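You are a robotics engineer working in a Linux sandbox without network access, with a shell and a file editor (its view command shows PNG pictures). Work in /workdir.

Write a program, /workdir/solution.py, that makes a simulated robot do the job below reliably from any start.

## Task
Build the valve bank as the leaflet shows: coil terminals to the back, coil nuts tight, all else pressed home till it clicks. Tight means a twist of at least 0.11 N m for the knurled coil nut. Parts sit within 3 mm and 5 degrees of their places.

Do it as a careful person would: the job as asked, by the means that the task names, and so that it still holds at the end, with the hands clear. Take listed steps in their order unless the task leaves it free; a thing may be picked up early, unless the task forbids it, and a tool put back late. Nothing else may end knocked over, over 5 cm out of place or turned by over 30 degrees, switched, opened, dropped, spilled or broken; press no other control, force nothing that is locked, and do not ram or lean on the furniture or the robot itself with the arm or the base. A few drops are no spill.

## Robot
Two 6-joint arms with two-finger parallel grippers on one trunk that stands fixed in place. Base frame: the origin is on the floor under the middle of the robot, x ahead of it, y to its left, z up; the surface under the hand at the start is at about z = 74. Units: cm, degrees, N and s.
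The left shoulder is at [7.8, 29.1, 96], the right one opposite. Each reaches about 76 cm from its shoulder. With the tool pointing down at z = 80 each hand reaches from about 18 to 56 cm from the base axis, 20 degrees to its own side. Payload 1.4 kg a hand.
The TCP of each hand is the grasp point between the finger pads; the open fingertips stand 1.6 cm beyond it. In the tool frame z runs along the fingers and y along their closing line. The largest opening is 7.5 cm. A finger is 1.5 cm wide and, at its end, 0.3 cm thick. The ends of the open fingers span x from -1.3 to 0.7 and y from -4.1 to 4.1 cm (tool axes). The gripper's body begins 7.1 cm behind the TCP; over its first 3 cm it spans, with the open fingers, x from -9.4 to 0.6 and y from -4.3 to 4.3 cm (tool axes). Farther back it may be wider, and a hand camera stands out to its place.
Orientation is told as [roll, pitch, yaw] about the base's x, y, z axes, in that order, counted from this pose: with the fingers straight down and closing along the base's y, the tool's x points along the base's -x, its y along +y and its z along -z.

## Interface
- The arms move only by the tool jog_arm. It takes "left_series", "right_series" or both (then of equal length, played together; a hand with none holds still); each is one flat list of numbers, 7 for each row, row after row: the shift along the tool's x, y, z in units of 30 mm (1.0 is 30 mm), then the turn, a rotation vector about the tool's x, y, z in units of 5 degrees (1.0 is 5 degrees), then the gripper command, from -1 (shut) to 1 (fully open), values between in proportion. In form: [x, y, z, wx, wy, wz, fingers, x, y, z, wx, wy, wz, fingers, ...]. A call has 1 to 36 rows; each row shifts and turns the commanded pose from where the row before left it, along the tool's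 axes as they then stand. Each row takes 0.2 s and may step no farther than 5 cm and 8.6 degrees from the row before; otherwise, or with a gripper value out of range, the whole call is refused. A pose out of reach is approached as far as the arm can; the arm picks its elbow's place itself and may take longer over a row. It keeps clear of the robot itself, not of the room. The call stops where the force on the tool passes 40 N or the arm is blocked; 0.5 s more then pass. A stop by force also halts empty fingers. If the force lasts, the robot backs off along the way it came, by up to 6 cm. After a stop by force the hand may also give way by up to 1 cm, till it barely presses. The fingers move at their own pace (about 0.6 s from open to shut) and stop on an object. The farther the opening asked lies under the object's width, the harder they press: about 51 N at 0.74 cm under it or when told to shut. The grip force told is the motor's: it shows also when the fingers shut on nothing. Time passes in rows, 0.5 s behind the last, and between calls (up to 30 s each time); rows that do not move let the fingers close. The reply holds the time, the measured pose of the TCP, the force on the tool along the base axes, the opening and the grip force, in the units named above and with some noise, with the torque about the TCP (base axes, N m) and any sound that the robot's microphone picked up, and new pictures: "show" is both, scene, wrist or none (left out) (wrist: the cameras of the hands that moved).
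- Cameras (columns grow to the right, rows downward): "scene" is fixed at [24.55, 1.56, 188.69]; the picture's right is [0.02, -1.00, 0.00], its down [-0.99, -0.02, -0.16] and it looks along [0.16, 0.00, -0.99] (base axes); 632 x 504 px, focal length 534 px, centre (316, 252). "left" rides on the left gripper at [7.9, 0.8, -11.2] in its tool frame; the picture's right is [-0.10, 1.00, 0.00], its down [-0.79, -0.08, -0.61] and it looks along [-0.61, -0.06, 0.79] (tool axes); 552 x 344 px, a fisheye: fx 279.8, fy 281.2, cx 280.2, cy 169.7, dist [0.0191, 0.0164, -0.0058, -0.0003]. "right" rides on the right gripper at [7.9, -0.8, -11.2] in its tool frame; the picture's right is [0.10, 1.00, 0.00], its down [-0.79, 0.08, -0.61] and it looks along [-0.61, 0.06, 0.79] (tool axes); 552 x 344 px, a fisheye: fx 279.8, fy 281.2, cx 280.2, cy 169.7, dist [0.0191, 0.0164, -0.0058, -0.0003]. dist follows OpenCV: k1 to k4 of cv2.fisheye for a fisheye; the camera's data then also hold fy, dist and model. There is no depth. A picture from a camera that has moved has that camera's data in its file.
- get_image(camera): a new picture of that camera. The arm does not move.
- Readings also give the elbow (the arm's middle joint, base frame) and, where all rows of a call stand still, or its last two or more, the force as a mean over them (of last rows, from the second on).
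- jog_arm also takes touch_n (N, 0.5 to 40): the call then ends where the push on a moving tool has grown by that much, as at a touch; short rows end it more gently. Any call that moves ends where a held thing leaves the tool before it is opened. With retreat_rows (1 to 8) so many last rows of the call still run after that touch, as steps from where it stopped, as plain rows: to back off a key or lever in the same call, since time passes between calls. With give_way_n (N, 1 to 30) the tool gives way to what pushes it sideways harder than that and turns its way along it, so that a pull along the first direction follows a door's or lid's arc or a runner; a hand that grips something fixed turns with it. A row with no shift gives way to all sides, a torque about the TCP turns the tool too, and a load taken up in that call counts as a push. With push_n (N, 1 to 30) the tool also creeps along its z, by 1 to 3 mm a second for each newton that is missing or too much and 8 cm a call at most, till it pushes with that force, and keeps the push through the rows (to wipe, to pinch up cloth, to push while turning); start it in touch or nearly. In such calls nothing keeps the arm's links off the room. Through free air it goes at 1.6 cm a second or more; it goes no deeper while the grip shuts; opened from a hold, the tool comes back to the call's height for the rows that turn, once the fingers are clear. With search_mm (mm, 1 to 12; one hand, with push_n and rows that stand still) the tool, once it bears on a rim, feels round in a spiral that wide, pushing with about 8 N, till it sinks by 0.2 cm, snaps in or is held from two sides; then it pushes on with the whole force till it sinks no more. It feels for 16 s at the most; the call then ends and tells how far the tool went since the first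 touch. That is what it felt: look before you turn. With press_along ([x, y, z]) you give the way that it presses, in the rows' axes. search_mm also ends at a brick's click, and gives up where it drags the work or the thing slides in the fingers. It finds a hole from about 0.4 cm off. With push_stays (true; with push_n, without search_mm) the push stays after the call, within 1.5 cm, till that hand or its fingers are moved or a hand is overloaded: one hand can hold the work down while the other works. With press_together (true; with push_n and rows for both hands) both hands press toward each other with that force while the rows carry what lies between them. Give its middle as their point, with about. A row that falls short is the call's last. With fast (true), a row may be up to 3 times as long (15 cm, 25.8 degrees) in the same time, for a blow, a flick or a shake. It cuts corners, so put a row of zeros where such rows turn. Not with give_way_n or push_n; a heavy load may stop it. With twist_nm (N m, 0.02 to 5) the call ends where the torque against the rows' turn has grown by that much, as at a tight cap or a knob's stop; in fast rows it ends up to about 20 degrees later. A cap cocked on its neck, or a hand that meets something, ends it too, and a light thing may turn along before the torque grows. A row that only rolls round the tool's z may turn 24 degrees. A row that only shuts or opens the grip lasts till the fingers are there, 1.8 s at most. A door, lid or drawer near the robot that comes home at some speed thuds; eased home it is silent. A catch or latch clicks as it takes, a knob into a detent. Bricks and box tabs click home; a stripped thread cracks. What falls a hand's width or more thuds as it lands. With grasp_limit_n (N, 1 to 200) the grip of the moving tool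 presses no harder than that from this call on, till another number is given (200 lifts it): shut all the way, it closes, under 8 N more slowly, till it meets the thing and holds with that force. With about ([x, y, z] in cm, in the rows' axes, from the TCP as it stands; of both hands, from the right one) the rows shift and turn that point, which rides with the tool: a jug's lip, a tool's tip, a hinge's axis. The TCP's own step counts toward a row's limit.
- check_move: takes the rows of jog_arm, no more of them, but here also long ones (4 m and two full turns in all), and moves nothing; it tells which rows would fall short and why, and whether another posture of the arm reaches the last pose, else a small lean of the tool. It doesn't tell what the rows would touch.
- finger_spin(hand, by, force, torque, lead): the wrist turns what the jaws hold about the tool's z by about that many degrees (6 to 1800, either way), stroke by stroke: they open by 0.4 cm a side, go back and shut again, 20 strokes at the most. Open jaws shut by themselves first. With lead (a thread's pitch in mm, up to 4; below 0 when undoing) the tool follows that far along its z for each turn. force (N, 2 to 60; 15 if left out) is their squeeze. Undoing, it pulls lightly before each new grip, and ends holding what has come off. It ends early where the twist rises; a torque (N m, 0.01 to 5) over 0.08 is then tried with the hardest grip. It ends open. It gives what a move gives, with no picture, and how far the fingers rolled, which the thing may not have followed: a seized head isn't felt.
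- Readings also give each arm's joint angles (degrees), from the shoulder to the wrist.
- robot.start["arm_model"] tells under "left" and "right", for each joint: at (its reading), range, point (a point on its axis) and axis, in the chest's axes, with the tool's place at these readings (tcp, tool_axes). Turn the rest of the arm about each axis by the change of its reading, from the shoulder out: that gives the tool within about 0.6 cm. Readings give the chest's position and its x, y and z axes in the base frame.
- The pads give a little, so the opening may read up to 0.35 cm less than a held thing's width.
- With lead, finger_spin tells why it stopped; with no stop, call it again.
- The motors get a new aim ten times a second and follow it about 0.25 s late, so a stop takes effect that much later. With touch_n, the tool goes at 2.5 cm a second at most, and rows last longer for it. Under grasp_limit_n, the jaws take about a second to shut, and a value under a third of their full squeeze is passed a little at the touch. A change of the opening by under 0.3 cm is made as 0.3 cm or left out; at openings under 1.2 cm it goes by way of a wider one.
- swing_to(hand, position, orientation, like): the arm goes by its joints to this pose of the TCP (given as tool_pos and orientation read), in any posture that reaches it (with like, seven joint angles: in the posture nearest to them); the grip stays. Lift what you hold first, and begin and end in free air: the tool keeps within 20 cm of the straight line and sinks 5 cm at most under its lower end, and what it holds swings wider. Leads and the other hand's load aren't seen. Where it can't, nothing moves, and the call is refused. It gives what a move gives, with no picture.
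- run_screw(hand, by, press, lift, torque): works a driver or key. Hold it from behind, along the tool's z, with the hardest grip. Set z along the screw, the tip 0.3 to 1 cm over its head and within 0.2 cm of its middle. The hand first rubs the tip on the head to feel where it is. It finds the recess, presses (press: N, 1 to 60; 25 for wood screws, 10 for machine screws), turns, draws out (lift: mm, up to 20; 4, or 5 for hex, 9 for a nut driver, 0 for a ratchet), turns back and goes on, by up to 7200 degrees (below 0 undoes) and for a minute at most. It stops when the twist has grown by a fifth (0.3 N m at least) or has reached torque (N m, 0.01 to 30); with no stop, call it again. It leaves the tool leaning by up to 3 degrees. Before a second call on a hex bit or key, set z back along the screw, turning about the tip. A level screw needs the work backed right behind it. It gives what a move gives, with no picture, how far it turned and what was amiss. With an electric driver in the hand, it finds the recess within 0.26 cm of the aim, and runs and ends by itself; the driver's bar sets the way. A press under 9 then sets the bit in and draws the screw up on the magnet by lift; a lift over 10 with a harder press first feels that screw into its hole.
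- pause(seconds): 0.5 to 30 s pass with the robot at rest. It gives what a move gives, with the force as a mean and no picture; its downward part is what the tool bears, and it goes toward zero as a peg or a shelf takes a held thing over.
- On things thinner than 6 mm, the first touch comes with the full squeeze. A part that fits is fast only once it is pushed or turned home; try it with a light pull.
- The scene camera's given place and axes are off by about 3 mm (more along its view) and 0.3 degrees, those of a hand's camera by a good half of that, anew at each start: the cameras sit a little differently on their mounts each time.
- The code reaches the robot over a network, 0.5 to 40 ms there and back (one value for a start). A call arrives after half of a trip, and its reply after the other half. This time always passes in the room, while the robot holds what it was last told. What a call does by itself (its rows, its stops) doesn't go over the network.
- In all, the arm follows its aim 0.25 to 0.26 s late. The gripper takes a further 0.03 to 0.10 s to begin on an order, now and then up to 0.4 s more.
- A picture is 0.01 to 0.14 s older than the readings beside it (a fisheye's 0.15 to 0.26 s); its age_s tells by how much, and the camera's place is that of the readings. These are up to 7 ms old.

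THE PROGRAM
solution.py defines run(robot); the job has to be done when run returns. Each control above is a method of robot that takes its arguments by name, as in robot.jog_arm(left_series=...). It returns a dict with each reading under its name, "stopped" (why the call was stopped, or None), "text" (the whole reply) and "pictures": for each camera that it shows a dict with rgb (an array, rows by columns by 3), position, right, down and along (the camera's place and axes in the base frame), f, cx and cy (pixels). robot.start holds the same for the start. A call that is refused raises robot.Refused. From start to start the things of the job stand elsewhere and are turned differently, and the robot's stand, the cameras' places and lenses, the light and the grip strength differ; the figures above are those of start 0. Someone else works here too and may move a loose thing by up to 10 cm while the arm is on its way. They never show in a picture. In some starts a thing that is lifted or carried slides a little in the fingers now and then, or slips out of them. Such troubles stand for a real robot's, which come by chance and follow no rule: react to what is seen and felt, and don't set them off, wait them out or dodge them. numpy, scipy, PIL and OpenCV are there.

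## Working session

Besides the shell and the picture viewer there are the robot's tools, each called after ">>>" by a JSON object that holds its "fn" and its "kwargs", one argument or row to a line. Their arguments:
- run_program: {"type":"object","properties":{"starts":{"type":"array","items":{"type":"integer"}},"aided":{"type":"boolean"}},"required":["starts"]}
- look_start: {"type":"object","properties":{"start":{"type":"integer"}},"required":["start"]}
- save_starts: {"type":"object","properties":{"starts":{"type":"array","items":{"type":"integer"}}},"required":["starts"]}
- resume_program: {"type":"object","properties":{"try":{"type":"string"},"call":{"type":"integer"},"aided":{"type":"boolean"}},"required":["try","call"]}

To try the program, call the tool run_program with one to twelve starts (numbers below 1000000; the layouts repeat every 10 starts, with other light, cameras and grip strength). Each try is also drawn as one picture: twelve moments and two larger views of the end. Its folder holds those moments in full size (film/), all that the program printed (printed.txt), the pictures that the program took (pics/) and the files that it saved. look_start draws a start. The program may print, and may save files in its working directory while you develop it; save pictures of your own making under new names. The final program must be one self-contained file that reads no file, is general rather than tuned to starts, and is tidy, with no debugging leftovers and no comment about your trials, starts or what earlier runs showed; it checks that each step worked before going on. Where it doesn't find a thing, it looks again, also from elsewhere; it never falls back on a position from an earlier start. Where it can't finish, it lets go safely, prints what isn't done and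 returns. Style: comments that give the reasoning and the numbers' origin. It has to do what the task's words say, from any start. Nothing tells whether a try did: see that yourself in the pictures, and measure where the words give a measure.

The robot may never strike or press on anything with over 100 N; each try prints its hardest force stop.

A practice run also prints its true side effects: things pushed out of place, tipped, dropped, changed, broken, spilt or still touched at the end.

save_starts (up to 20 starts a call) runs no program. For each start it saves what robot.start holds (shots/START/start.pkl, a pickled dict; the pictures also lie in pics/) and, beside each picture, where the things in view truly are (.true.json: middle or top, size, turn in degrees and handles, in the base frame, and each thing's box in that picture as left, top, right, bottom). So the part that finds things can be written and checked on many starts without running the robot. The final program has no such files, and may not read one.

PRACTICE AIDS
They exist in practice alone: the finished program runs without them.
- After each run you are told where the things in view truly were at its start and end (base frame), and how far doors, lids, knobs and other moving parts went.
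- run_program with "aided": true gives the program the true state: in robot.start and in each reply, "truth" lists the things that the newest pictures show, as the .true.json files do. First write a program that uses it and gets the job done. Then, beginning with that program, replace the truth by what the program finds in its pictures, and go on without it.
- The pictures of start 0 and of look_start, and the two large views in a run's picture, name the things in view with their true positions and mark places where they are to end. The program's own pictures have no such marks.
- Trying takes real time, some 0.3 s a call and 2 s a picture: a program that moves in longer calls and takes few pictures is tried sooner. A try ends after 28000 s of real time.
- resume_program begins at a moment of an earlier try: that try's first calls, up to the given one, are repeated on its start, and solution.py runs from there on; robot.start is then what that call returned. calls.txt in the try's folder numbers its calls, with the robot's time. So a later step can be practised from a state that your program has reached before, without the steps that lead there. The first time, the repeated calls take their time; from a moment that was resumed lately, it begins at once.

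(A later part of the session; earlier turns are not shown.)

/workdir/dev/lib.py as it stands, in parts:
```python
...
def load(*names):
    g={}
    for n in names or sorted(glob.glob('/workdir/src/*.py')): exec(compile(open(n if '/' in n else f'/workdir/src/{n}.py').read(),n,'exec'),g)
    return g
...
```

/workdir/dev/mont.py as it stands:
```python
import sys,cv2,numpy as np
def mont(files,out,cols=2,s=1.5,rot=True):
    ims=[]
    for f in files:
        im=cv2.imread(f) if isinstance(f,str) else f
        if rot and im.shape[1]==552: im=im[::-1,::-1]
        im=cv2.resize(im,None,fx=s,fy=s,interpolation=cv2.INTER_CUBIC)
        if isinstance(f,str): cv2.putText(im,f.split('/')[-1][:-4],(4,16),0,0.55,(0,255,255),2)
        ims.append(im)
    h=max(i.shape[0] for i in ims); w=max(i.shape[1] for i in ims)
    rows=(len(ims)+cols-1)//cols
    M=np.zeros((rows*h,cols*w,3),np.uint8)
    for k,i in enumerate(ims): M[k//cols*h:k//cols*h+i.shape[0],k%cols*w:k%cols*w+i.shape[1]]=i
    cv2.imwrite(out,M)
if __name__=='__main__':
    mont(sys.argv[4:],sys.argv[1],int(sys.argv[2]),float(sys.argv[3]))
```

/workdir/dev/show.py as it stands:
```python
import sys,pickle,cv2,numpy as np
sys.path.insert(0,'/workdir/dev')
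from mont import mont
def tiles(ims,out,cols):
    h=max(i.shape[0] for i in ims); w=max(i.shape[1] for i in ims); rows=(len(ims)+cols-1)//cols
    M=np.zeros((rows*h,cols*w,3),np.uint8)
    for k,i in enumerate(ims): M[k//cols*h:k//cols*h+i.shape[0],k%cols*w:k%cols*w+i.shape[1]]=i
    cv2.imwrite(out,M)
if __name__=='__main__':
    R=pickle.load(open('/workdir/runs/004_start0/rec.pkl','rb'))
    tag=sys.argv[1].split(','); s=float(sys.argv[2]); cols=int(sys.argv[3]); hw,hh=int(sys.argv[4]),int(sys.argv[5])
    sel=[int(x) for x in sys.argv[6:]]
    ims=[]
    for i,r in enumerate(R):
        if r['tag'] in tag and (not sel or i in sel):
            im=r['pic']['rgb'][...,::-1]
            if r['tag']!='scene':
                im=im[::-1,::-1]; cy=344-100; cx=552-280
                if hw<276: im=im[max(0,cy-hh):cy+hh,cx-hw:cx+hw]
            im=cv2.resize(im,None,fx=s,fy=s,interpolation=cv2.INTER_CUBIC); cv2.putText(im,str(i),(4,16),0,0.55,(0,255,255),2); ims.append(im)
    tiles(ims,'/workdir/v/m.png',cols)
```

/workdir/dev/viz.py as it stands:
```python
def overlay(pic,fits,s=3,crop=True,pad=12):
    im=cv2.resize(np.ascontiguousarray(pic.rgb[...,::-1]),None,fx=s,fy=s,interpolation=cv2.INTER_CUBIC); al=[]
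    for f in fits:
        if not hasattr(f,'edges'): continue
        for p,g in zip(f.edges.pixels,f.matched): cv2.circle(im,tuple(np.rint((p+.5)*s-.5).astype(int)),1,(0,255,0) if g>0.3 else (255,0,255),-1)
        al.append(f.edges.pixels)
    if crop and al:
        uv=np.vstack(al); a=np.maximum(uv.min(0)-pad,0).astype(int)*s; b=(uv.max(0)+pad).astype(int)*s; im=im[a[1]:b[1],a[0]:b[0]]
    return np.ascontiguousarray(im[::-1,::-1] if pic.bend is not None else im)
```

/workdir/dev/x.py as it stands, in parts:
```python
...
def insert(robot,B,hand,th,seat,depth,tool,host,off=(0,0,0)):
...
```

```bash
cd /workdir; cat dev/rec.py dev/x.py dev/e9.py dev/e10.py dev/mk.sh; echo ------; cat dev/rv.py
```

```text
import pickle, time, os, sys
np.set_printoptions(precision=2,suppress=True,linewidth=200)
REC=[]; LAGS=[]
TAG=['']
LOGF=[None]
def log(*a):
    if LOGF[0] is None: LOGF[0]=open('log.txt','w',buffering=1)
    print(*[round(float(x),2) if isinstance(x,(float,np.floating)) else x for x in a],file=LOGF[0])
def say(*a):
    log(*a); print(*[round(float(x),2) if isinstance(x,(float,np.floating)) else x for x in a])
def small(p): return {**p,'rgb':cv2.imencode('.jpg',p['rgb'],[1,97,cv2.IMWRITE_JPEG_SAMPLING_FACTOR,cv2.IMWRITE_JPEG_SAMPLING_FACTOR_444])[1].tobytes()}
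def dump():
    pickle.dump([{**r,'fits':[dict(pixels=f.edges.pixels.astype('f4'),matched=f.matched.astype('f2'),share=f.share) for f in r.get('fits',[]) if hasattr(f,'edges')]} for r in REC],open('rec.pkl','wb'))
    pickle.dump(LAGS,open('lags.pkl','wb'))
def extra(reply):
    return [l for l in reply['text'].split('\n') if not l.startswith(('time','left_','right_','chest','left j','right j','stops so far'))]
def truths(reply,near,r=2.5):
    T=reply.get('truth'); T=T['things'] if isinstance(T,dict) else T
    return [(x['name'],x['centre'],x['yaw'],x['tilt']) for x in T or [] if norm(np.array(x['centre'])-near)<r]
def fetch(robot,B,hands,th,seat,support):
    P=Plan(B,hands,th,seat,support)
    while True:
        hand=None
        for k in range(4):
            def favour(p): return 0 if hand is None else 1.5*(p.arm!=hands.index(hand))+np.minimum(norm(turn_of(inverse(hand.tool)@p.tool))/20,2)
            pk,b,home=P.choose(th.pose,favour); a,g=pk.arm[b],pk.grip[b]; tool=pk.tool[b]
            if hand is hands[a] and norm(turn_of(inverse(hand.tool)@tool))<20: break
            hand=hands[a]; hands[1-a].park()
            if not hand.calibrated: hand.calibrate()
            hand.travel(shift(0,0,4.5)@tool,7.5); TAG[0]='pick '+th.kind.name
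            pic=hand.look()
            if norm(th.middle-B.manifold.middle)<25: hand.see_bank(pic)
            say('   seen',hand.see_loose(pic,th,2.0))
        hand.grasp(th,tool,carry(pk.places[pk.place[b]],P.grips.points[g]),P.grips.widths[g],pk.gap[b])
        if home:
            e=P.ends.best(a,g); return hand,P.ends.tool[e],P.ends.gap[e]
        e=P.stops.best(a,g,P.onward); want=P.stops.tool[e]@hand.held; TAG[0]='put'
        hand.set_down(resting(th.kind,want,TABLE) if th.kind.round else P.stops.places[P.stops.place[e]],P.stops.gap[e])
def insert(robot,B,hand,th,seat,depth,tool,host,off=(0,0,0)):
    TAG[0]='insert '+th.kind.name
    if th.kind.round:
        m=inverse(seat)@tool@hand.held; seat=seat@spin(EZ,np.degrees(np.arctan2(m[1,0]-m[0,1],m[0,0]+m[1,1])))
    hand.travel(hand.over(shift(0,0,depth)@seat@inverse(hand.held),hand.held[:3,3],2.3))
    for k in range(4):
        pic=hand.look(); hand.see_bank(pic)
        aim=hand.see_seated(pic,host)@inverse(host.pose)@seat if host else seat
        hand.see_held(pic,spread(0.05,0.05,0.3,2,2,2)); tip=hand.held[:3,3]
        if not hand.poise(shift(depth*EZ+off)@aim@inverse(hand.held),tip,0.7,0.07 if k<2 else 0.1,10 if th.kind.round else 0.8): break
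    z=lambda:(hand.tool@hand.held)[2,3]-aim[2,3]
    say('   before entry',k,z(),depth)
    hand.lower(z()-depth+1.2,tip)
    say('   after j2',gap(aim,hand.tool@hand.held),hand.reply[hand.side+'_ft_force'])
    return aim,z
def push(hand,z,aim,forces=(4,8,12,16,20,24)):
    hand.heard=''; out=[]
    for F in forces:
        hand.send(hand.paced([hand.pressing(F,hand.held[:3,3])]),rest=1); log('   push',F,gap(aim,hand.tool@hand.held),hand.reply[hand.side+'_ft_force'],hand.width,hand.heard); out.append((F,round(float(z()),2),hand.reply[hand.side+'_ft_force'][2]))
        if hand.heard or hand.halted: break
    say('   push',out,hand.heard)
def search(hand,z,aim,F=12):
    hand.heard=''; t=hand.reply['time']
    hand.send([],rest=2,push_n=F,search_mm=5,press_along=(-hand.tool[2,:3]).tolist())
    say('   search',hand.reply['time']-t,extra(hand.last),gap(aim,hand.tool@hand.held),hand.last[hand.side+'_ft_force'],hand.reply[hand.side+'_ft_force'])
def begin(robot):
    hands=[Hand(robot,s) for s in ('left','right')]
    for h in hands: h.reset_aim(); h.follow([PARK*[h.outward,1,1,1,1,1]])
    pic=Picture(robot.get_image(camera='scene')['pictures']['scene']); B=Bench(pic); B.survey(pic,[s[0] for s in leaflet_steps()])
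    for h in hands: h.bench=B
    return hands,B
def one(robot,B,hands,kind,seat,depth,host=None,off=(0,0,0)):
    seat=B.manifold.pose@seat; th=min([t for t in B.loose if t.kind is kind],key=lambda t:norm(t.middle-[40,0,0]))
    say('=====',kind.name)
    hand,tool,gap_=fetch(robot,B,hands,th,seat,seat[2,3]+(depth if kind in (STOPPER,SILENCER,NIPPLE,GAUGE) else 0))
    aim,z=insert(robot,B,hand,th,seat,depth,tool,host,off)
    return hand,th,seat,aim,z,gap_
def finish(robot,B,hand,th,seat,gap_):
    hand.let_go(gap_); B.loose.remove(th); th.pose=seat; B.built.append(th)
    hand.follow(hand.line(hand.over(shift(0,0,1.5)@hand.tool,np.zeros(3),2)),1.5); hand.fingers(6); TAG[0]='after'; pic=hand.look(); hand.see_bank(pic); say('   seated',gap(seat,hand.see_seated(pic,th)))
    say('   truth',truths(hand.reply,th.middle))
def stroke_plan(B,hand,th,seat,grip=None):
    O=Options([hand],Space(B.things(th),seat[2,3]),NUT_KIND,alike(NUT_KIND,seat),(0.8,))
    tips=carry(O.tool,[(x,0,1.6) for x in (0.58,-0.3)])[...,2].min(axis=1)-seat[2,3]
    P=np.full((O.size[1],24),np.inf); ok=(tips>0.2)&(tips<0.5)&GRIPS[NUT_KIND].fits[O.grip]; P[O.grip[ok],O.place[ok]]=O.price[ok]
    best=(np.inf,)
    for n in range(2,13):
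        c=np.max([np.roll(P,k,axis=1) for k in range(n+1)],axis=0)+GRIPS[NUT_KIND].prices[:,None]+60/n
        g,k=np.unravel_index(c.argmin(),c.shape)
        if c.min()<best[0]: best=(c.min(),g,k,n)
    _,g,k,n=best; say('stroke',best,GRIPS[NUT_KIND].tools[g][:3].ravel())
    return alike(NUT_KIND,seat)[k]@GRIPS[NUT_KIND].tools[g],15*n
def arc(hand,axis,tool,angles):
    return hand.joints_for(shift(axis)@spin(EZ,np.array(angles,float))@shift(-axis)@tool)
def nut(robot,B,hand,th,seat,aim,z):
    axis=aim[:3,3]; s=hand.side
    def st(t): 
        r=hand.reply; tq=np.array(r[s+'_ft_torque'])+np.cross(hand.tool[:3,3]-axis,r[s+'_ft_force'])/100
        m=hand.tool; hand.look(); say(t,r[s+'_ft_force'],tq,'yaw',np.degrees(np.arctan2(-m[0,1],m[1,1])),'z',m[2,3]-axis[2],hand.width,[x[1:] for x in truths(hand.reply,axis,2) if 'nut' in x[0]],hand.heard)
    st('on')
    P=arc(hand,axis,hand.tool,np.arange(-7,-120,-7)); P=P[np.cumprod((hand.room(P)>2)&(P[:,2]>35)).astype(bool)]; say('first',7*len(P))
    if len(P): hand.follow(P,push=5,rest=2)
    st('first'); z1=hand.tool[2,3]; a=hand.slack(); a[1]+=hand.edges[0,1]-2; hand.send(hand.paced([a]),rest=2); say('pull',hand.tool[2,3]-z1,hand.reply[s+'_ft_force']); st('pulled')
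    tool,span=stroke_plan(B,hand,th,aim); tool=shift(0,0,0.2)@tool
    hand.relax(); hand.fingers(3.8); hand.follow(hand.line(hand.over(hand.tool,np.zeros(3),2)),1.5); st('let go')
    hand.follow([hand.joints_for(shift(0,0,2)@tool)]); pic=hand.look(); hand.see_bank(pic); hand.follow(hand.line(tool),1.0)
    tw=0.12; stops=0
    for k in range(26):
        hand.send([],grip=-1,rest=3); z0=hand.tool[2,3]-tool[2,3]; y0=hand.tool
        hand.follow(arc(hand,axis,hand.tool,np.linspace(0,-span,span//7+1)[1:]),twist_nm=tw); h=hand.halted
        say('   z0',z0,'turned',gap(y0,hand.tool)[5],hand.last['stopped'] if h else '',hand.last[s+'_ft_torque'] if h else ''); st(f'stroke {k} {tw}')
        if 'crack' in hand.heard: break
        if h and k>9: tw+=0.04
        if tw>0.45: break
        hand.fingers(3.8); now=gap(y0,hand.tool)[5]
        hand.follow(arc(hand,axis,tool,np.linspace(now,0,int(abs(now))//7+2)[1:]))
def run(robot):
    try:
        hands,B=begin(robot); S=leaflet_steps()
        hand,v,seat,aim,z,g=one(robot,B,hands,*S[0]); push(hand,z,aim); finish(robot,B,hand,v,seat,g)
        hand,th,seat,aim,z,g=one(robot,B,hands,*S[5],v); push(hand,z,aim,(4,8)); finish(robot,B,hand,th,seat,g)
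        hand,th,seat,aim,z,g=one(robot,B,hands,*S[9],th); push(hand,z,aim,(3,6)); nut(robot,B,hand,th,seat,aim,z)
    finally: dump()
def run(robot):
    try:
        hands,B=begin(robot); S=leaflet_steps()
        for k in (4,15,17,18):
            try:
                hand,v,seat,aim,z,g=one(robot,B,hands,*S[k]); push(hand,z,aim); finish(robot,B,hand,v,seat,g)
            except Snag as e: say('SNAG',e)
    finally: dump()
#!/bin/bash
cd /workdir; cat src/*.py dev/rec.py "$@" > solution.py; python3 -m py_compile solution.py
------
# view rec.pkl pictures: rv.py RUN scale cols [full] idx...
import sys,pickle,cv2,numpy as np,glob
sys.path.insert(0,'/workdir/dev')
from show import tiles
run=glob.glob('/workdir/runs/'+sys.argv[1]+'*')[0]
R=pickle.load(open(run+'/rec.pkl','rb')); s=float(sys.argv[2]); cols=int(sys.argv[3]); a=sys.argv[4:]
full='full' in a; plain='plain' in a; ims=[]
for x in a:
    if x in('full','plain'): continue
    rr=x.split(':')
    for i in (range(int(rr[0]),int(rr[1])+1) if len(rr)>1 else [int(x)]):
        r=R[i]; rgb=r['pic']['rgb'] if not isinstance(r['pic']['rgb'],bytes) else cv2.imdecode(np.frombuffer(r['pic']['rgb'],np.uint8),1)
        im=cv2.resize(np.ascontiguousarray(rgb[...,::-1]),None,fx=s,fy=s,interpolation=cv2.INTER_CUBIC)
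        for f in [] if plain else r['fits']:
            for p,g in zip(f['pixels'],f['matched']):
                u,v=np.rint((p+.5)*s-.5).astype(int); im[v:v+1+(s>2),u:u+1+(s>2)]=(0,255,0) if g>0.3 else (255,0,255)
        if r['side']!='scene':
            if not full: im=im[int(40*s):int(260*s),int(150*s):int(410*s)]
            im=np.ascontiguousarray(im[::-1,::-1])
        cv2.putText(im,f"{i} {r['tag']} {r['t']}",(4,14),0,0.45,(0,255,255),1); ims.append(im)
tiles(ims,'/workdir/v/m.png',cols)
```

```bash
cd /workdir; ls runs | tail -12; ls runs/014_start2; grep -v "poise\|pulse\|obs\|held \|look \|reset" runs/014_start2/log.txt | sed -n '/===== nut/,$p' | cut -c1-260
```

```text
007_start9
008_start0
009_start0
010_start10
011_start1
011_start2
011_start3
012_start1
013_start1
013_start2
014_start1
014_start2
calls.txt
film
film.png
lags.pkl
log.txt
pics
printed.txt
rec.pkl
solution.py
===== nut
      find nut 3.1 [-0.31  0.    0.  ] 0
   seen True
      touch True 0.09 -0.09
    grasp nut width 1.96 2.05 56.0 [ 0.04 -0.08  0.21  0.67 -0.01 -0.15]
   before entry 2 1.18 0.6
   after j2 [-0.14 -0.12  0.84  0.66  2.82  0.35] [-6.0, -4.7, 3.9]
   push 3 [-0.07 -0.17  0.88  0.64  2.51  0.39] [0.5, 0.4, 6.7] 1.97 
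   push 6 [-0.07 -0.12  0.97  0.66  2.42  0.4 ] [-1.1, -0.6, 8.5] 1.97 
   push [(3, 0.88, 6.7), (6, 0.97, 8.5)] 
on [-1.1, -0.6, 8.5] [-0.02 -0.13 -0.01] yaw 0.3 z 2.52 1.97 [([51.0, 2.6, 84.2], 32.0, 1)] 
first 14
first [-5.3, -6.2, 3.8] [ 0.15 -0.05  0.12] yaw -13.43 z 2.56 1.97 [([51.0, 2.5, 84.2], 18.0, 2)] 
pull -0.16 [4.2, 2.8, -5.6]
pulled [4.2, 2.8, -5.6] [-0.06  0.04  0.01] yaw -13.83 z 2.21 1.97 [([50.9, 2.5, 84.2], 18.0, 2)] 
stroke (np.float64(13.804611068479351), np.int64(194), np.int64(6), 7) [-0.77  0.    0.64 -0.65  0.    1.    0.    0.   -0.64  0.   -0.77  1.94]
let go [0.6, 0.1, -2.5] [ 0.04 -0.02  0.01] yaw -13.84 z 3.14 3.77 [([50.9, 2.5, 84.2], 18.0, 2)] 
   z0 0.58 turned -103.96  
stroke 0 0.12 [-6.0, -5.8, -1.0] [ 0.25 -0.06  0.07] yaw -13.49 z 2.97 1.95 [([50.9, 2.4, 84.2], -87.0, 2)] 
   z0 1.0 turned -103.85  
stroke 1 0.12 [-4.5, -5.8, -1.6] [ 0.22 -0.09  0.07] yaw -13.48 z 3.15 1.9 [([50.9, 2.4, 84.2], 168.0, 3)] 
   !! ['stopped in row 9 (right hand): the torque grew by the amount asked; the commanded pose is now the measured one']
   z0 0.28 turned -29.26 stopped in row 9 (right hand): the torque grew by the amount asked; the commanded pose is now the measured one [-0.02, 0.09, -0.06]
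stroke 2 0.12 [0.7, 0.4, -0.8] [-0.05  0.16  0.02] yaw 60.93 z 2.4 1.95 [([50.9, 2.3, 84.2], 139.0, 3)] 
   z0 1.25 turned -104.65  
stroke 3 0.12 [-4.9, -7.5, -0.2] [ 0.33 -0.16 -0.02] yaw -13.54 z 3.64 0.0 [([50.9, 2.0, 84.2], 126.0, 5)] 
stroke 4 0.12 [-1.8, -1.5, -0.6] [ 0.06 -0.06 -0.05] yaw 61.85 z 3.19 0.0 [([50.9, 1.7, 84.2], 89.0, 8)] 
   z0 1.01 turned -104.37  
stroke 5 0.12 [-5.5, -5.8, 0.4] [ 0.27 -0.15  0.02] yaw -13.63 z 3.45 0.0 [([50.9, 1.7, 84.2], 93.0, 9)] 
   z0 0.97 turned -104.38  
stroke 6 0.12 [-5.1, -5.8, -0.2] [ 0.27 -0.17  0.03] yaw -13.51 z 3.54 0.0 [([50.9, 1.5, 84.2], 84.0, 10)] 
   z0 0.79 turned -104.62  
stroke 7 0.12 [-4.7, -6.3, -1.0] [ 0.24 -0.17  0.04] yaw -13.75 z 3.11 0.0 [([50.9, 1.4, 84.2], 80.0, 11)] 
   !! ['heard: pop']
   z0 0.28 turned -104.39  
stroke 8 0.12 [-5.0, -6.1, -0.4] [ 0.18 -0.11  0.06] yaw -14.13 z 2.33 0.0 [] heard: pop
   z0 0.53 turned -104.33  
stroke 9 0.12 [-5.3, -5.3, -0.9] [ 0.19 -0.17  0.07] yaw -13.98 z 2.68 0.0 [] heard: pop
   z0 0.19 turned -104.66  
stroke 10 0.12 [-5.3, -5.9, -0.4] [ 0.2  -0.11  0.05] yaw -14.42 z 2.35 0.0 [] heard: pop
   z0 0.54 turned -104.4  
stroke 11 0.12 [-6.1, -6.6, -1.3] [ 0.22 -0.14  0.02] yaw -14.03 z 2.57 0.0 [] heard: pop
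   z0 0.18 turned -104.72  
stroke 12 0.12 [-5.9, -6.3, 0.0] [ 0.19 -0.11  0.05] yaw -14.33 z 2.25 0.0 [] heard: pop
   z0 0.32 turned -104.6  
stroke 13 0.12 [-4.4, -5.8, -0.9] [ 0.21 -0.09  0.08] yaw -14.26 z 2.38 0.0 [] heard: pop
   z0 0.41 turned -104.59  
stroke 14 0.12 [-5.2, -5.1, -0.2] [ 0.16 -0.16  0.09] yaw -14.24 z 2.56 0.0 [] heard: pop
   z0 0.53 turned -104.46  
stroke 15 0.12 [-5.9, -6.0, -0.4] [ 0.19 -0.19  0.06] yaw -14.25 z 2.55 0.0 [] heard: pop
   z0 0.68 turned -104.67  
stroke 16 0.12 [-4.8, -7.5, -1.0] [ 0.29 -0.11  0.05] yaw -14.29 z 2.83 0.0 [] heard: pop
   z0 0.69 turned -104.66  
stroke 17 0.12 [-5.0, -5.8, 0.5] [ 0.19 -0.2   0.04] yaw -14.52 z 2.81 0.0 [] heard: pop
   z0 0.67 turned -104.78  
stroke 18 0.12 [-5.5, -5.9, -0.7] [ 0.19 -0.18  0.06] yaw -14.25 z 2.66 0.0 [] heard: pop
   z0 0.46 turned -104.5  
stroke 19 0.12 [-5.0, -6.4, -1.2] [ 0.2  -0.11  0.04] yaw -14.56 z 2.36 0.0 [] heard: pop
   z0 0.01 turned -104.58  
stroke 20 0.12 [-6.0, -6.1, -1.0] [ 0.17 -0.1   0.09] yaw -13.83 z 1.8 0.0 [] heard: pop
   z0 0.53 turned -104.57  
stroke 21 0.12 [-5.2, -6.1, 0.2] [ 0.23 -0.15  0.04] yaw -14.28 z 2.45 0.0 [] heard: pop
   z0 0.15 turned -104.85  
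stroke 22 0.12 [-5.3, -7.1, 0.1] [ 0.19 -0.11  0.1 ] yaw -14.25 z 2.04 0.0 [] heard: pop
   z0 0.47 turned -104.68  
stroke 23 0.12 [-4.9, -6.0, -0.7] [ 0.2  -0.14  0.06] yaw -14.32 z 2.31 0.0 [] heard: pop
   z0 0.55 turned -104.75  
stroke 24 0.12 [-4.3, -5.7, 0.2] [ 0.16 -0.11  0.04] yaw -14.21 z 2.46 0.0 [] heard: pop
   z0 0.5 turned -104.67  
stroke 25 0.12 [-5.6, -6.6, -0.3] [ 0.2  -0.14  0.1 ] yaw -14.28 z 2.29 0.0 [] heard: pop
```

```bash
cd /workdir; grep -v "poise\|pulse\|obs\|held \|look \|reset" runs/014_start1/log.txt | sed -n '/===== nut/,$p' | cut -c1-260
```

```text
===== nut
      find nut 2.12 [-0.15  0.    0.  ] 0
   seen True
      touch True 0.09 0.07
    grasp nut width 1.95 2.05 57.3 [ 0.07  0.21  0.   -0.21  0.46  0.1 ]
   before entry 2 1.46 0.6
   after j2 [ 0.12 -0.05  0.57  0.03 -0.24 -0.22] [-5.9, 3.3, 2.5]
   push 3 [ 0.25 -0.09  0.61  0.   -0.53 -0.21] [3.7, -2.0, 7.6] 1.95 
   push 6 [ 0.25 -0.17  0.64 -0.12 -0.6  -0.21] [-1.1, 0.8, 8.4] 1.95 
   push [(3, 0.61, 7.6), (6, 0.64, 8.4)] 
on [-1.1, 0.8, 8.4] [-0.02  0.02  0.02] yaw -0.48 z 2.3 1.95 [([55.9, 7.6, 84.2], 163.0, 0)] 
first 91
first [-6.7, 1.5, 2.9] [-0.01  0.04  0.09] yaw -90.85 z 2.2 1.95 [([55.9, 7.6, 84.2], 72.0, 0)] 
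pull -0.01 [2.0, -1.0, -5.8]
pulled [2.0, -1.0, -5.8] [-0.05  0.11 -0.05] yaw -91.18 z 2.2 1.95 [([55.9, 7.6, 84.2], 72.0, 0)] 
stroke (np.float64(12.19038441854001), np.int64(194), np.int64(2), 9) [-0.77  0.    0.64 -0.65  0.    1.    0.    0.   -0.64  0.   -0.77  1.94]
let go [9.3, -1.7, 1.0] [ 0.08  0.32 -0.01] yaw -91.29 z 3.42 3.85 [([55.9, 7.6, 84.2], 72.0, 0)] 
   z0 -0.5 turned -133.97  
stroke 0 0.12 [-7.6, 0.9, 0.4] [-0.01  0.02  0.11] yaw -88.89 z 1.58 1.96 [([55.9, 7.5, 84.2], -62.0, 1)] 
   z0 0.48 turned -134.21  
stroke 1 0.12 [-6.7, 0.6, -0.3] [-0.07 -0.01  0.06] yaw -88.9 z 2.61 1.96 [([55.9, 7.6, 84.1], 163.0, 1)] 
   z0 0.32 turned -134.12  
stroke 2 0.12 [-6.5, -0.1, -1.2] [-0.    0.02  0.08] yaw -89.0 z 2.4 1.94 [([55.9, 7.6, 84.1], 29.0, 0)] 
   z0 0.34 turned -134.0  
stroke 3 0.12 [-5.9, 0.5, -0.1] [-0.   -0.04  0.1 ] yaw -88.67 z 2.46 1.96 [([55.9, 7.6, 84.0], -107.0, 1)] 
   z0 0.38 turned -134.16  
stroke 4 0.12 [-6.7, 0.1, -1.8] [-0.02 -0.04  0.11] yaw -88.74 z 2.5 1.96 [([55.9, 7.6, 83.9], 116.0, 0)] 
   z0 0.35 turned -134.06  
stroke 5 0.12 [-6.5, 0.6, -2.0] [-0.05 -0.01  0.09] yaw -88.37 z 2.48 1.94 [([55.9, 7.7, 83.9], -13.0, 0)] 
   z0 0.33 turned -134.62  
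stroke 6 0.12 [-9.1, 0.5, -2.0] [-0.02 -0.12  0.1 ] yaw -89.31 z 2.41 1.94 [([55.9, 7.7, 83.9], -148.0, 0)] 
   z0 0.34 turned -134.27  
stroke 7 0.12 [-6.3, 0.7, 0.2] [ 0.   -0.04  0.06] yaw -88.65 z 2.43 1.94 [([55.9, 7.7, 83.8], 76.0, 1)] 
   z0 0.29 turned -134.37  
stroke 8 0.12 [-7.2, -0.1, -0.1] [ 0.   -0.13  0.07] yaw -88.59 z 2.44 1.93 [([55.9, 7.6, 83.8], -60.0, 1)] 
   z0 0.19 turned -134.2  
stroke 9 0.12 [-6.4, 0.0, -1.2] [-0.   -0.01  0.08] yaw -88.62 z 2.32 1.93 [([55.9, 7.7, 83.7], 165.0, 0)] 
   z0 0.16 turned -134.64  
stroke 10 0.12 [-7.4, 0.8, -0.4] [-0.01 -0.03  0.09] yaw -89.06 z 2.27 1.94 [([55.9, 7.7, 83.7], 29.0, 0)] 
   z0 0.27 turned -134.18  
stroke 11 0.12 [-6.6, 0.1, -0.4] [0.04 0.05 0.1 ] yaw -88.63 z 2.38 1.92 [([55.9, 7.6, 83.6], -107.0, 0)] 
   z0 0.75 turned -134.55  
stroke 12 0.12 [-8.4, 1.2, -0.6] [-0.01 -0.27  0.02] yaw -88.31 z 3.06 0.0 [([55.9, 7.6, 83.6], -111.0, 1)] 
   !! ['stopped in row 7 (left hand): the torque grew by the amount asked; the commanded pose is now the measured one']
   z0 0.22 turned -22.68 stopped in row 7 (left hand): the torque grew by the amount asked; the commanded pose is now the measured one [-0.04, -0.02, -0.05]
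stroke 13 0.12 [-1.4, 0.4, -1.1] [-0.01 -0.11  0.01] yaw 22.38 z 2.39 1.93 [([55.9, 7.7, 83.6], -134.0, 1)] 
   !! ['stopped in row 3 (left hand): the torque grew by the amount asked; the commanded pose is now the measured one']
   z0 0.18 turned -5.14 stopped in row 3 (left hand): the torque grew by the amount asked; the commanded pose is now the measured one [0.01, -0.02, -0.19]
stroke 14 0.16 [-0.7, 1.6, -0.7] [0.01 0.01 0.  ] yaw 40.38 z 2.34 1.93 [([55.9, 7.7, 83.6], -139.0, 1)] 
   !! ['stopped in row 3 (left hand): the torque grew by the amount asked; the commanded pose is now the measured one']
   z0 0.2 turned -7.3 stopped in row 3 (left hand): the torque grew by the amount asked; the commanded pose is now the measured one [-0.03, -0.05, -0.27]
stroke 15 0.2 [-1.0, 1.3, -1.5] [ 0.01 -0.01 -0.02] yaw 37.98 z 2.38 1.93 [([55.9, 7.6, 83.6], -146.0, 0)] 
   !! ['stopped in row 3 (left hand): the torque grew by the amount asked; the commanded pose is now the measured one']
   z0 -0.07 turned -4.22 stopped in row 3 (left hand): the torque grew by the amount asked; the commanded pose is now the measured one [0.02, -0.06, -0.23]
stroke 16 0.24000000000000002 [2.3, -0.4, 0.1] [ 0.03  0.13 -0.02] yaw 41.07 z 2.14 1.94 [([55.9, 7.7, 83.6], -145.0, 1)] 
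stroke 17 0.28 [-4.2, 2.7, -1.4] [-0.13 -0.14  0.04] yaw 33.43 z 3.06 0.0 [([55.9, 7.5, 83.6], -145.0, 1)] 
   !! ['stopped in row 8 (left hand): the torque grew by the amount asked; the commanded pose is now the measured one']
   z0 -0.09 turned -23.75 stopped in row 8 (left hand): the torque grew by the amount asked; the commanded pose is now the measured one [0.05, -0.01, -0.12]
stroke 18 0.32 [-1.2, 0.5, -0.7] [ 0.06 -0.07  0.01] yaw 21.62 z 2.14 1.93 [([55.9, 7.7, 83.6], -156.0, 1)] 
   !! ['stopped in row 10 (left hand): the torque grew by the amount asked; the commanded pose is now the measured one']
   z0 -0.07 turned -29.22 stopped in row 10 (left hand): the torque grew by the amount asked; the commanded pose is now the measured one [0.04, 0.01, -0.26]
stroke 19 0.36 [-0.9, 0.4, -0.2] [ 0.   -0.08  0.01] yaw 16.28 z 2.1 1.94 [([55.9, 7.7, 83.6], -161.0, 1)] 
   !! ['stopped in row 11 (left hand): the torque grew by the amount asked; the commanded pose is now the measured one']
   z0 0.01 turned -34.46 stopped in row 11 (left hand): the torque grew by the amount asked; the commanded pose is now the measured one [-0.02, 0.01, -0.2]
stroke 20 0.39999999999999997 [-0.9, -0.2, 0.4] [-0.01 -0.09 -0.01] yaw 11.08 z 2.18 1.93 [([55.9, 7.7, 83.6], -162.0, 1)] 
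stroke 21 0.43999999999999995 [-5.5, 1.7, -0.8] [-0.05 -0.17  0.03] yaw -76.8 z 2.93 0.0 [([55.9, 7.9, 83.7], -165.0, 4)] 
```

```bash
cd /workdir; grep -n "look \|^stroke [0-9] \|^on\|^first \[\|^pulled\|^let go" runs/014_start2/log.txt | sed -n '18,62p' | cut -c1-100; grep -n "push \[\|seated\|truth" runs/014_start2/log.txt | cut -c1-250
```

```text
104:    look 17 after 147.9
107:    look 18 pick nut 151.8
112:    look 19 pick nut 154.2
123:    look 20 pick nut 162.9
124:    look 21 insert nut 167.7
136:    look 22 insert nut 173.2
149:    look 23 insert nut 178.2
159:    look 24 insert nut 183.8
160:on [-1.1, -0.6, 8.5] [-0.02 -0.13 -0.01] yaw 0.3 z 2.52 1.97 [([51.0, 2.6, 84.2], 32.0, 1)] 
162:    look 25 insert nut 186.6
163:first [-5.3, -6.2, 3.8] [ 0.15 -0.05  0.12] yaw -13.43 z 2.56 1.97 [([51.0, 2.5, 84.2], 18.0, 2)
165:    look 26 insert nut 188.7
166:pulled [4.2, 2.8, -5.6] [-0.06  0.04  0.01] yaw -13.83 z 2.21 1.97 [([50.9, 2.5, 84.2], 18.0, 2)
168:    look 27 insert nut 193.2
169:let go [0.6, 0.1, -2.5] [ 0.04 -0.02  0.01] yaw -13.84 z 3.14 3.77 [([50.9, 2.5, 84.2], 18.0, 2)
170:    look 28 insert nut 197.9
173:    look 29 insert nut 212.2
174:stroke 0 0.12 [-6.0, -5.8, -1.0] [ 0.25 -0.06  0.07] yaw -13.49 z 2.97 1.95 [([50.9, 2.4, 84.2],
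176:    look 30 insert nut 231.2
177:stroke 1 0.12 [-4.5, -5.8, -1.6] [ 0.22 -0.09  0.07] yaw -13.48 z 3.15 1.9 [([50.9, 2.4, 84.2], 
181:    look 31 insert nut 246.3
182:stroke 2 0.12 [0.7, 0.4, -0.8] [-0.05  0.16  0.02] yaw 60.93 z 2.4 1.95 [([50.9, 2.3, 84.2], 139
184:    look 32 insert nut 260.7
185:stroke 3 0.12 [-4.9, -7.5, -0.2] [ 0.33 -0.16 -0.02] yaw -13.54 z 3.64 0.0 [([50.9, 2.0, 84.2], 
189:    look 33 insert nut 273.6
190:stroke 4 0.12 [-1.8, -1.5, -0.6] [ 0.06 -0.06 -0.05] yaw 61.85 z 3.19 0.0 [([50.9, 1.7, 84.2], 8
192:    look 34 insert nut 287.4
193:stroke 5 0.12 [-5.5, -5.8, 0.4] [ 0.27 -0.15  0.02] yaw -13.63 z 3.45 0.0 [([50.9, 1.7, 84.2], 9
195:    look 35 insert nut 302.5
196:stroke 6 0.12 [-5.1, -5.8, -0.2] [ 0.27 -0.17  0.03] yaw -13.51 z 3.54 0.0 [([50.9, 1.5, 84.2], 
198:    look 36 insert nut 318.2
199:stroke 7 0.12 [-4.7, -6.3, -1.0] [ 0.24 -0.17  0.04] yaw -13.75 z 3.11 0.0 [([50.9, 1.4, 84.2], 
202:    look 37 insert nut 335.2
203:stroke 8 0.12 [-5.0, -6.1, -0.4] [ 0.18 -0.11  0.06] yaw -14.13 z 2.33 0.0 [] heard: pop
205:    look 38 insert nut 351.1
206:stroke 9 0.12 [-5.3, -5.3, -0.9] [ 0.19 -0.17  0.07] yaw -13.98 z 2.68 0.0 [] heard: pop
208:    look 39 insert nut 365.7
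211:    look 40 insert nut 382.2
214:    look 41 insert nut 399.3
217:    look 42 insert nut 415.4
220:    look 43 insert nut 432.0
223:    look 44 insert nut 448.1
226:    look 45 insert nut 463.5
229:    look 46 insert nut 479.4
232:    look 47 insert nut 495.6
52:   push [(4, 0.66, 4.8), (8, 0.64, 8.8), (12, 0.6, 14.3), (16, 0.16, 17.7)] heard: snap
56:   seated [ 0.03 -0.    0.    0.01  0.01  0.15]
57:   truth [('blue bank valve', [48.5, 2.6, 80.7], -90.0, 1)]
91:   push [(4, 1.5, 1.2), (8, 0.24, 6.1)] 
95:   seated [ 0.04  0.05  0.01 -0.01  0.02 -0.22]
96:   truth [('plug-on coil', [51.6, 2.6, 81.7], -90.0, 0)]
158:   push [(3, 0.88, 6.7), (6, 0.97, 8.5)] 
```

```bash
cd /workdir; grep -v "poise\|pulse\|obs\|held \|look \|reset" runs/010_start10/log.txt | sed -n '/===== nut/,$p' | cut -c1-220 | tail -32
```

```text
      settle [-0.26 -0.12 -0.68 -1.08  0.13  0.13] 24.5 [-0.37  2.05 -1.46  0.45  1.42 -0.6 ]
      settle [-0.16  0.18  0.28  1.97  0.87  0.4 ] 6.4 [ 0.24  1.64 -1.37  0.9  -1.02 -0.49]
      settle [ 0.14 -0.04 -0.34  0.89  0.35 -0.27] 6.2 [-0.26  1.73 -0.65 -0.05  1.37 -0.51]
stroke 10 10 [-5.1, -6.9, 1.7] [ 0.13 -0.05  0.18] yaw -14.81 z 1.63 2.04 [([50.9, 7.6, 83.8], -82.0, 1)] 
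      settle [-0.12 -0.58 -0.51 -0.38  0.81 -0.01] 27.0 [-0.49  2.08 -1.44  1.09  1.37 -0.85]
      settle [ 0.11 -0.01  0.35  1.37  0.1   0.18] 6.1 [-0.44  1.58 -1.51  1.25 -1.18 -0.7 ]
      settle [-0.06  0.25  0.09  0.17  0.09 -0.53] 3.2 [-0.36  1.34 -0.88  0.47  1.5  -0.45]
      settle [ 0.08  0.07  0.53 -0.41 -0.6  -0.82] 13.2 [-0.35  0.46 -0.35 -0.4   1.29  0.88]
stroke 11 10 [-4.5, -5.7, 3.2] [0.12 0.02 0.17] yaw -14.71 z 1.76 1.99 [([50.9, 7.6, 83.7], 161.0, 0)] 
      settle [-0.34 -0.6  -0.01 -0.14  0.52  1.  ] 21.4 [-0.55  1.78 -1.55  2.81  1.69 -1.92]
      settle [ 0.16  0.02 -0.07 -0.09 -1.06  0.09] 1.5 [-0.52  1.13  0.   -0.06  1.48 -0.64]
stroke 12 15 [-1.8, -3.9, 2.8] [ 0.11 -0.    0.14] yaw -14.91 z 2.39 1.99 [([50.9, 7.6, 83.7], 43.0, 0)] 
      settle [ 0.24 -0.11  0.15 -0.    0.    0.25] 4.0 [-0.48  3.27 -4.83  2.82  1.4  -1.06]
      settle [-0.84 -0.48 -0.41 -1.85  1.54  0.07] 49.4 [-0.41  1.47 -0.84 -0.8   1.09 -0.69]
      settle [-0.    0.03  0.38 -0.69 -0.13 -0.57] 6.5 [-0.4   1.45 -1.92  2.03  1.04 -0.46]
      settle [-0.09 -0.02 -0.61 -0.83  0.19 -0.65] 17.0 [-0.4   1.33 -0.64  0.37  1.05  1.01]
stroke 13 20 [-4.2, -5.9, 3.3] [ 0.15 -0.03  0.18] yaw -15.78 z 2.34 1.99 [([50.9, 7.5, 83.6], -79.0, 0)] 
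      settle [-0.33 -0.3   0.64 -0.15  0.08  1.39] 27.1 [-0.35  2.61 -3.33  4.14  1.36 -2.16]
      settle [-0.19 -0.04  0.52  0.39  0.37  0.28] 13.8 [-0.32  1.93 -1.72  1.76 -0.78 -0.45]
      settle [-0.26  0.24  0.7   1.13  0.56  0.57] 27.5 [-0.28  2.2  -3.44  3.22  1.84 -0.42]
      settle [ 0.02  0.08  0.05  0.28 -0.3   0.18] 0.4 [-0.24  2.   -2.15  1.45  1.57 -0.38]
stroke 14 30 [-2.8, -6.7, 1.8] [0.13 0.03 0.23] yaw -16.27 z 2.06 1.97 [([50.9, 7.6, 83.6], -174.0, 0)] 
      settle [-0.07 -0.56  0.38 -0.03  0.12  0.74] 20.7 [-0.63  2.3  -2.86  3.53  1.76 -1.82]
      settle [ 0.28 -0.03  0.14  0.35 -0.61 -0.1 ] 4.5 [-0.58  2.04 -2.23  1.05  1.35 -0.5 ]
      settle [-0.54 -0.44 -0.51 -1.07  0.97 -0.07] 33.1 [-0.66  1.28  0.06 -0.62  1.59 -0.48]
      settle [ 0.13 -0.09  0.51 -0.27 -1.1  -0.16] 12.5 [-0.6   0.69  0.22  1.48 -1.12 -0.64]
stroke 15 40 [-3.7, -7.0, 2.0] [ 0.12 -0.07  0.27] yaw -15.2 z 1.65 1.96 [([50.9, 7.5, 83.6], 116.0, 1)] 
      settle [-0.11 -0.39  0.46 -0.2  -0.11  1.18] 16.9 [-0.66  2.91 -4.61  4.61  1.62 -2.26]
      settle [ 0.29  0.07  0.55  0.88 -0.55  0.43] 17.1 [-0.61  2.63 -3.18  1.79 -1.11 -0.82]
      settle [ 0.14  0.21  0.51  1.43 -0.06  0.26] 14.6 [-0.6   2.16 -2.4   1.12 -0.81 -0.6 ]
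      settle [-0.38 -0.06  0.74 -1.23 -0.02  0.22] 30.7 [-0.56  1.89 -3.5   1.52  1.35 -0.67]
stroke 16 200 [-2.3, -7.5, 2.9] [0.02 0.01 0.24] yaw -16.08 z 1.64 1.96 [([50.9, 7.5, 83.6], 91.0, 1)] 
```

```bash
cd /workdir; python3 dev/rv.py 014_start2 1.7 4 plain 24 28 29 30 31 32 33 34 35 36 37 38
```

```text
(no output)
```

View /workdir/v/m.png

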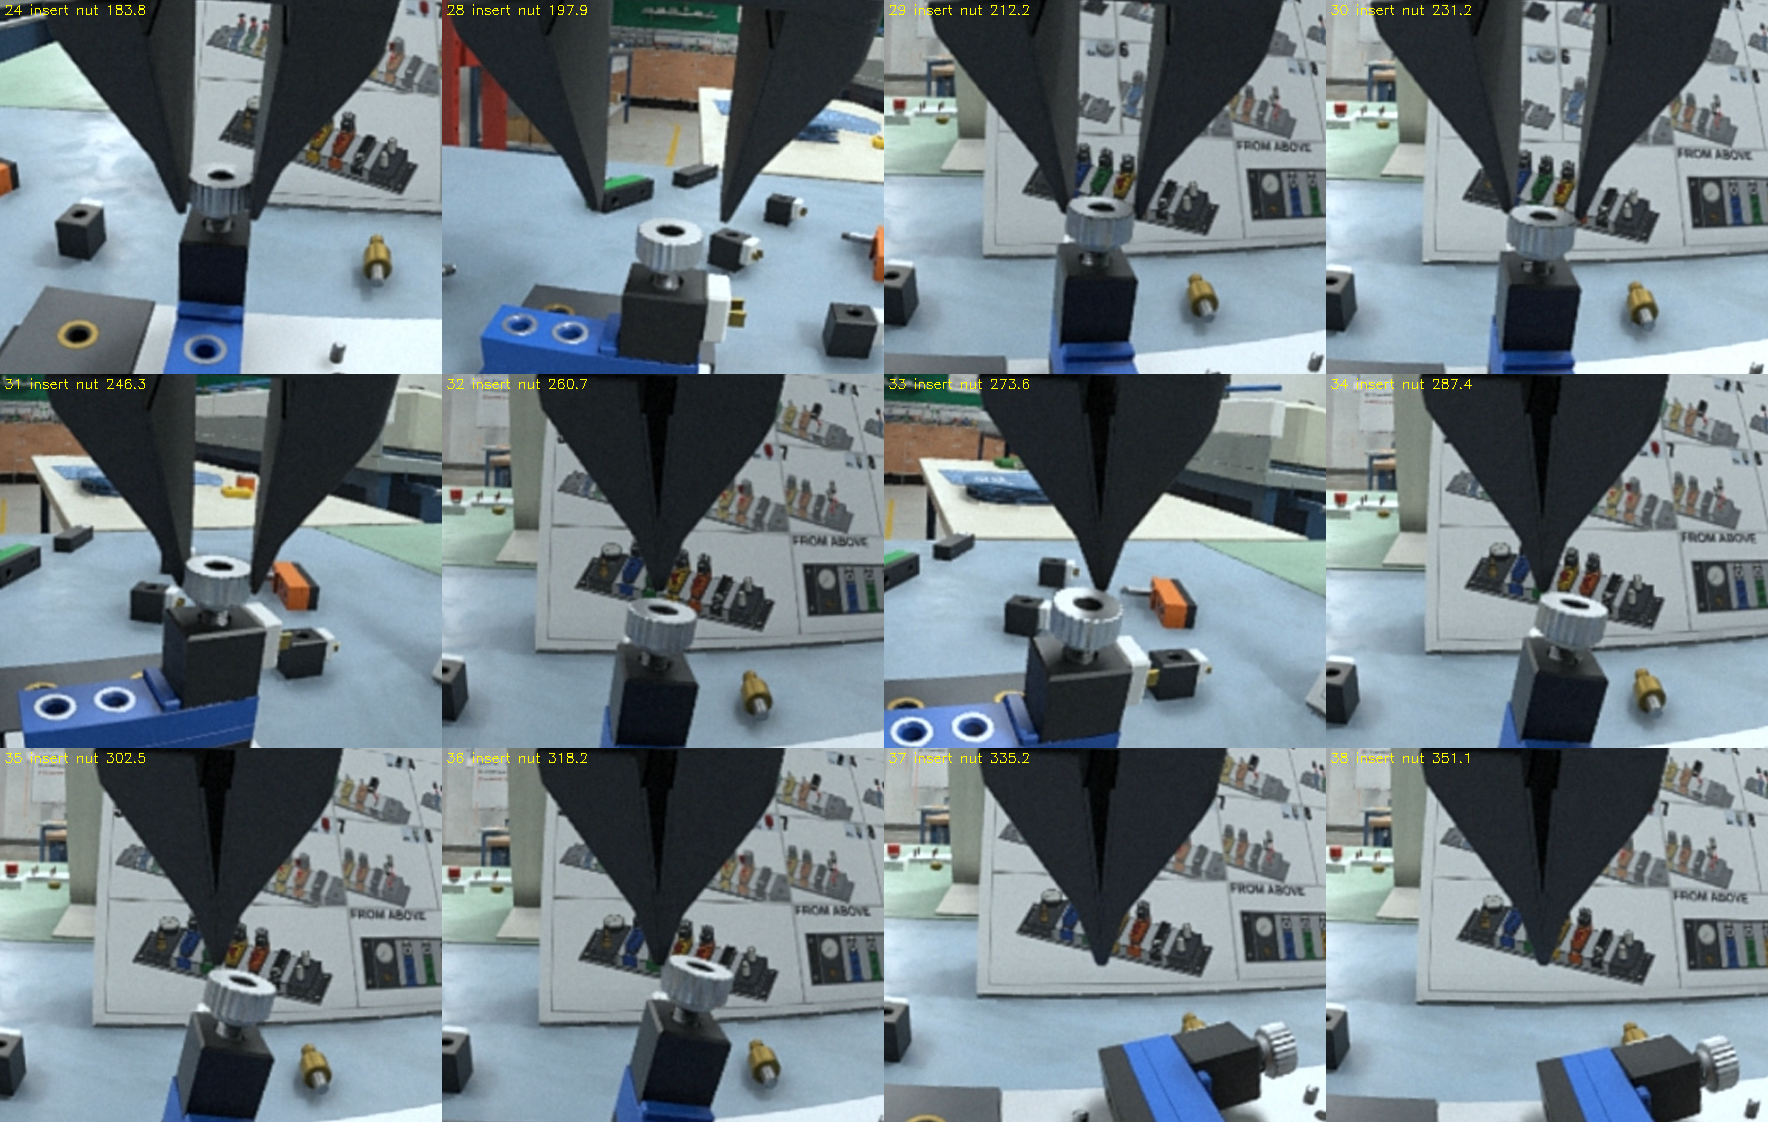

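```bash
cd /workdir; cat dev/p1.py; cat dev/lib.py | head -40; cat dev/s6.py | head -30; ls runs/007_start7 runs/007_start7/pics; sed -n 1,400p runs/014_start1/calls.txt | tail -22 | cut -c1-150
```

```text
from lib import *
import time
globals().update(load())
np.set_printoptions(precision=1,suppress=True,linewidth=200)
K={k.name:k for k in VALVES+[PLATE,NIPPLE,GAUGE,COIL_KIND,NUT_KIND,STOPPER,SILENCER,MANIFOLD,RACK,LEAFLET,PLATFORM]}
def desc(t): return f"L{np.degrees(np.arcsin(-t[2,0])):.0f}y{np.degrees(np.arctan2(-t[0,1],t[1,1])):.0f}"
for n in map(int,sys.argv[1:]):
    t0=time.time(); R=Fake(n); arms=[Arm(R,s) for s in ('left','right')]
    B=Bench.__new__(Bench); T=[Thing(K[a],m) for a,m in pickle.load(open(f'lay{n}.pkl','rb'))]
    B.manifold=T[0]; B.fixed=[t for t in T if t.kind in (MANIFOLD,RACK,LEAFLET)]+[Thing(PLATFORM,np.eye(4))]; B.loose=[t for t in T if t.kind in GRIPS]; B.built=[]
    print('== layout',n); moves=0
    for kind,seat,depth in leaflet_steps():
        seat=B.manifold.pose@seat; th=min([t for t in B.loose if t.kind is kind],key=lambda t:t.middle[0]); s=f"{kind.name[:6]} ({th.middle[0]:.0f},{th.middle[1]:.0f})"
        sup=seat[2,3]+(depth if kind in (STOPPER,SILENCER,NIPPLE,GAUGE) else 0)
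        P=Plan(B,arms,th,seat,sup)
        for k in range(5):
            c=P.choose(th.pose)
            if c is None: s+=f' NO PLAN r={min(norm(th.middle[:2]-a.base[:2]) for a in arms):.1f} fin={P.finish.min():.1f}'; break
            pk,b,home=c; a,g=pk.arm[b],pk.grip[b]; moves+=1
            s+=f" | {'LR'[a]} w{P.grips.widths[g]:.1f} {desc(pk.tool[b])}{'S' if pk.skewed[b] else ''} ${pk.price[b]:.0f}+{P.grips.prices[g]:.0f}"
            if home: e=P.ends.best(a,g); s+=f" home {desc(P.ends.tool[e])} ${P.ends.price[e]:.0f}"; break
            e=P.stops.best(a,g,P.onward); th.pose=P.stops.places[P.stops.place[e]]; s+=f" >({th.middle[0]:.0f},{th.middle[1]:.0f}) {desc(P.stops.tool[e])} ${P.stops.price[e]:.0f}"
        if os.environ.get('V') or 'NO' in s or k>=2 or P.total>22 : print(s)
        B.loose.remove(th); th.pose=seat; B.built.append(th)
    print('moves',moves,round(time.time()-t0))
import pickle,sys,os,glob
def load(*names):
    g={}
    for n in names or sorted(glob.glob('/workdir/src/*.py')): exec(compile(open(n if '/' in n else f'/workdir/src/{n}.py').read(),n,'exec'),g)
    return g
class Fake:
    def __init__(s,n=0): s.start=pickle.load(open(f'/workdir/shots/{n}/start.pkl','rb'))
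from lib import *
from show import tiles
import time
globals().update(load('a_head','b_shape','c_see','f_room')); exec(open('viz.py').read())
np.set_printoptions(precision=2,suppress=True,linewidth=200)
want=VALVES+[PLATE,NIPPLE,GAUGE]+[COIL_KIND,NUT_KIND]*4+[STOPPER,SILENCER]*2
#,round(k.bulk,1)) for k in set(want)])
ims=[];out={}
for n in map(int,sys.argv[1:]):
    r=pickle.load(open(f'../runs/007_start{n}/rec.pkl','rb'))[0]
    p=Picture(r['pic']); t=time.time()
    B=Bench(p); B.survey(p,want)
    T=r['truth']; T=T['things'] if isinstance(T,dict) else T
    s=''
    for th in B.loose:
        c=[x for x in T if th.kind.name.split()[0] in x['name'] and ('nut' in x['name'])==(th.kind is NUT_KIND)]
        d=min([norm(np.array(x['centre'])-th.middle) for x in c],default=-1)
        k=np.argmax(th.kind.downs@-th.pose[2,:3])
        s+=f" {th.kind.name[:3]}{k}:{th.match:.1f}"+('!!' if d>1.5 else '')
    print(n,len(B.loose),round(time.time()-t),s)
    pickle.dump([(t.kind.name,t.pose) for t in B.things()],open(f'lay{n}.pkl','wb'))
    g=lattice([53,B.manifold.pose[1,3],TABLE+0.5],58,0.16)[::-1,::-1][195:550]
    im=np.ascontiguousarray(p.rgb[...,::-1]); S=3; im=cv2.resize(im,None,fx=S,fy=S,interpolation=cv2.INTER_CUBIC)
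    for th in B.things():
        for q in Edges(p,shapes([th]),[],1.2).pixels: im[tuple(np.rint((q[::-1]+.5)*S-.5).astype(int))]=(255,0,255)
    ims.append(sample(cv2.dilate(im,np.ones((2,2))),(p.project(g)+.5)*S-.5))
tiles(ims,'../v/m.png',2)
runs/007_start7:
calls.txt
film
film.png
pics
printed.txt
rec.pkl
solution.py

runs/007_start7/pics:
000_left.json
000_left.png
000_right.json
000_right.png
000_scene.json
000_scene.png
004_scene.json
004_scene.png
222 496.8 s jog_arm
223 499.8 s jog_arm
224 500.5 s swing_to
225 501.4 s jog_arm
226 502.9 s jog_arm
227 504.2 s jog_arm
228 505.5 s jog_arm
229 508.9 s jog_arm
230 509.7 s swing_to
231 510.6 s jog_arm
232 512.1 s jog_arm
233 513.6 s jog_arm
234 514.9 s jog_arm
235 518.7 s jog_arm
236 519.4 s swing_to
237 520.3 s jog_arm
238 521.8 s jog_arm
239 524.1 s jog_arm
240 525.5 s jog_arm
241 537.0 s jog_arm
242 537.7 s swing_to
243 538.6 s jog_arm
```

```bash
cd /workdir; python3 - <<'E'
import pickle,cv2,numpy as np,sys
sys.path.insert(0,'dev')
from show import tiles
ims=[]
for s in (1,2,7,8):
    R=pickle.load(open(f'runs/007_start{s}/rec.pkl','rb')); r=R[0] if isinstance(R,list) else R
    rgb=r['pic']['rgb']
    if isinstance(rgb,bytes): rgb=cv2.imdecode(np.frombuffer(rgb,np.uint8),1)
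    ims.append(cv2.resize(np.ascontiguousarray(rgb[60:360,60:632,::-1]),None,fx=1.6,fy=1.6,interpolation=cv2.INTER_CUBIC))
tiles(ims,'v/m.png',2)
E
```

```text
(no output)
```

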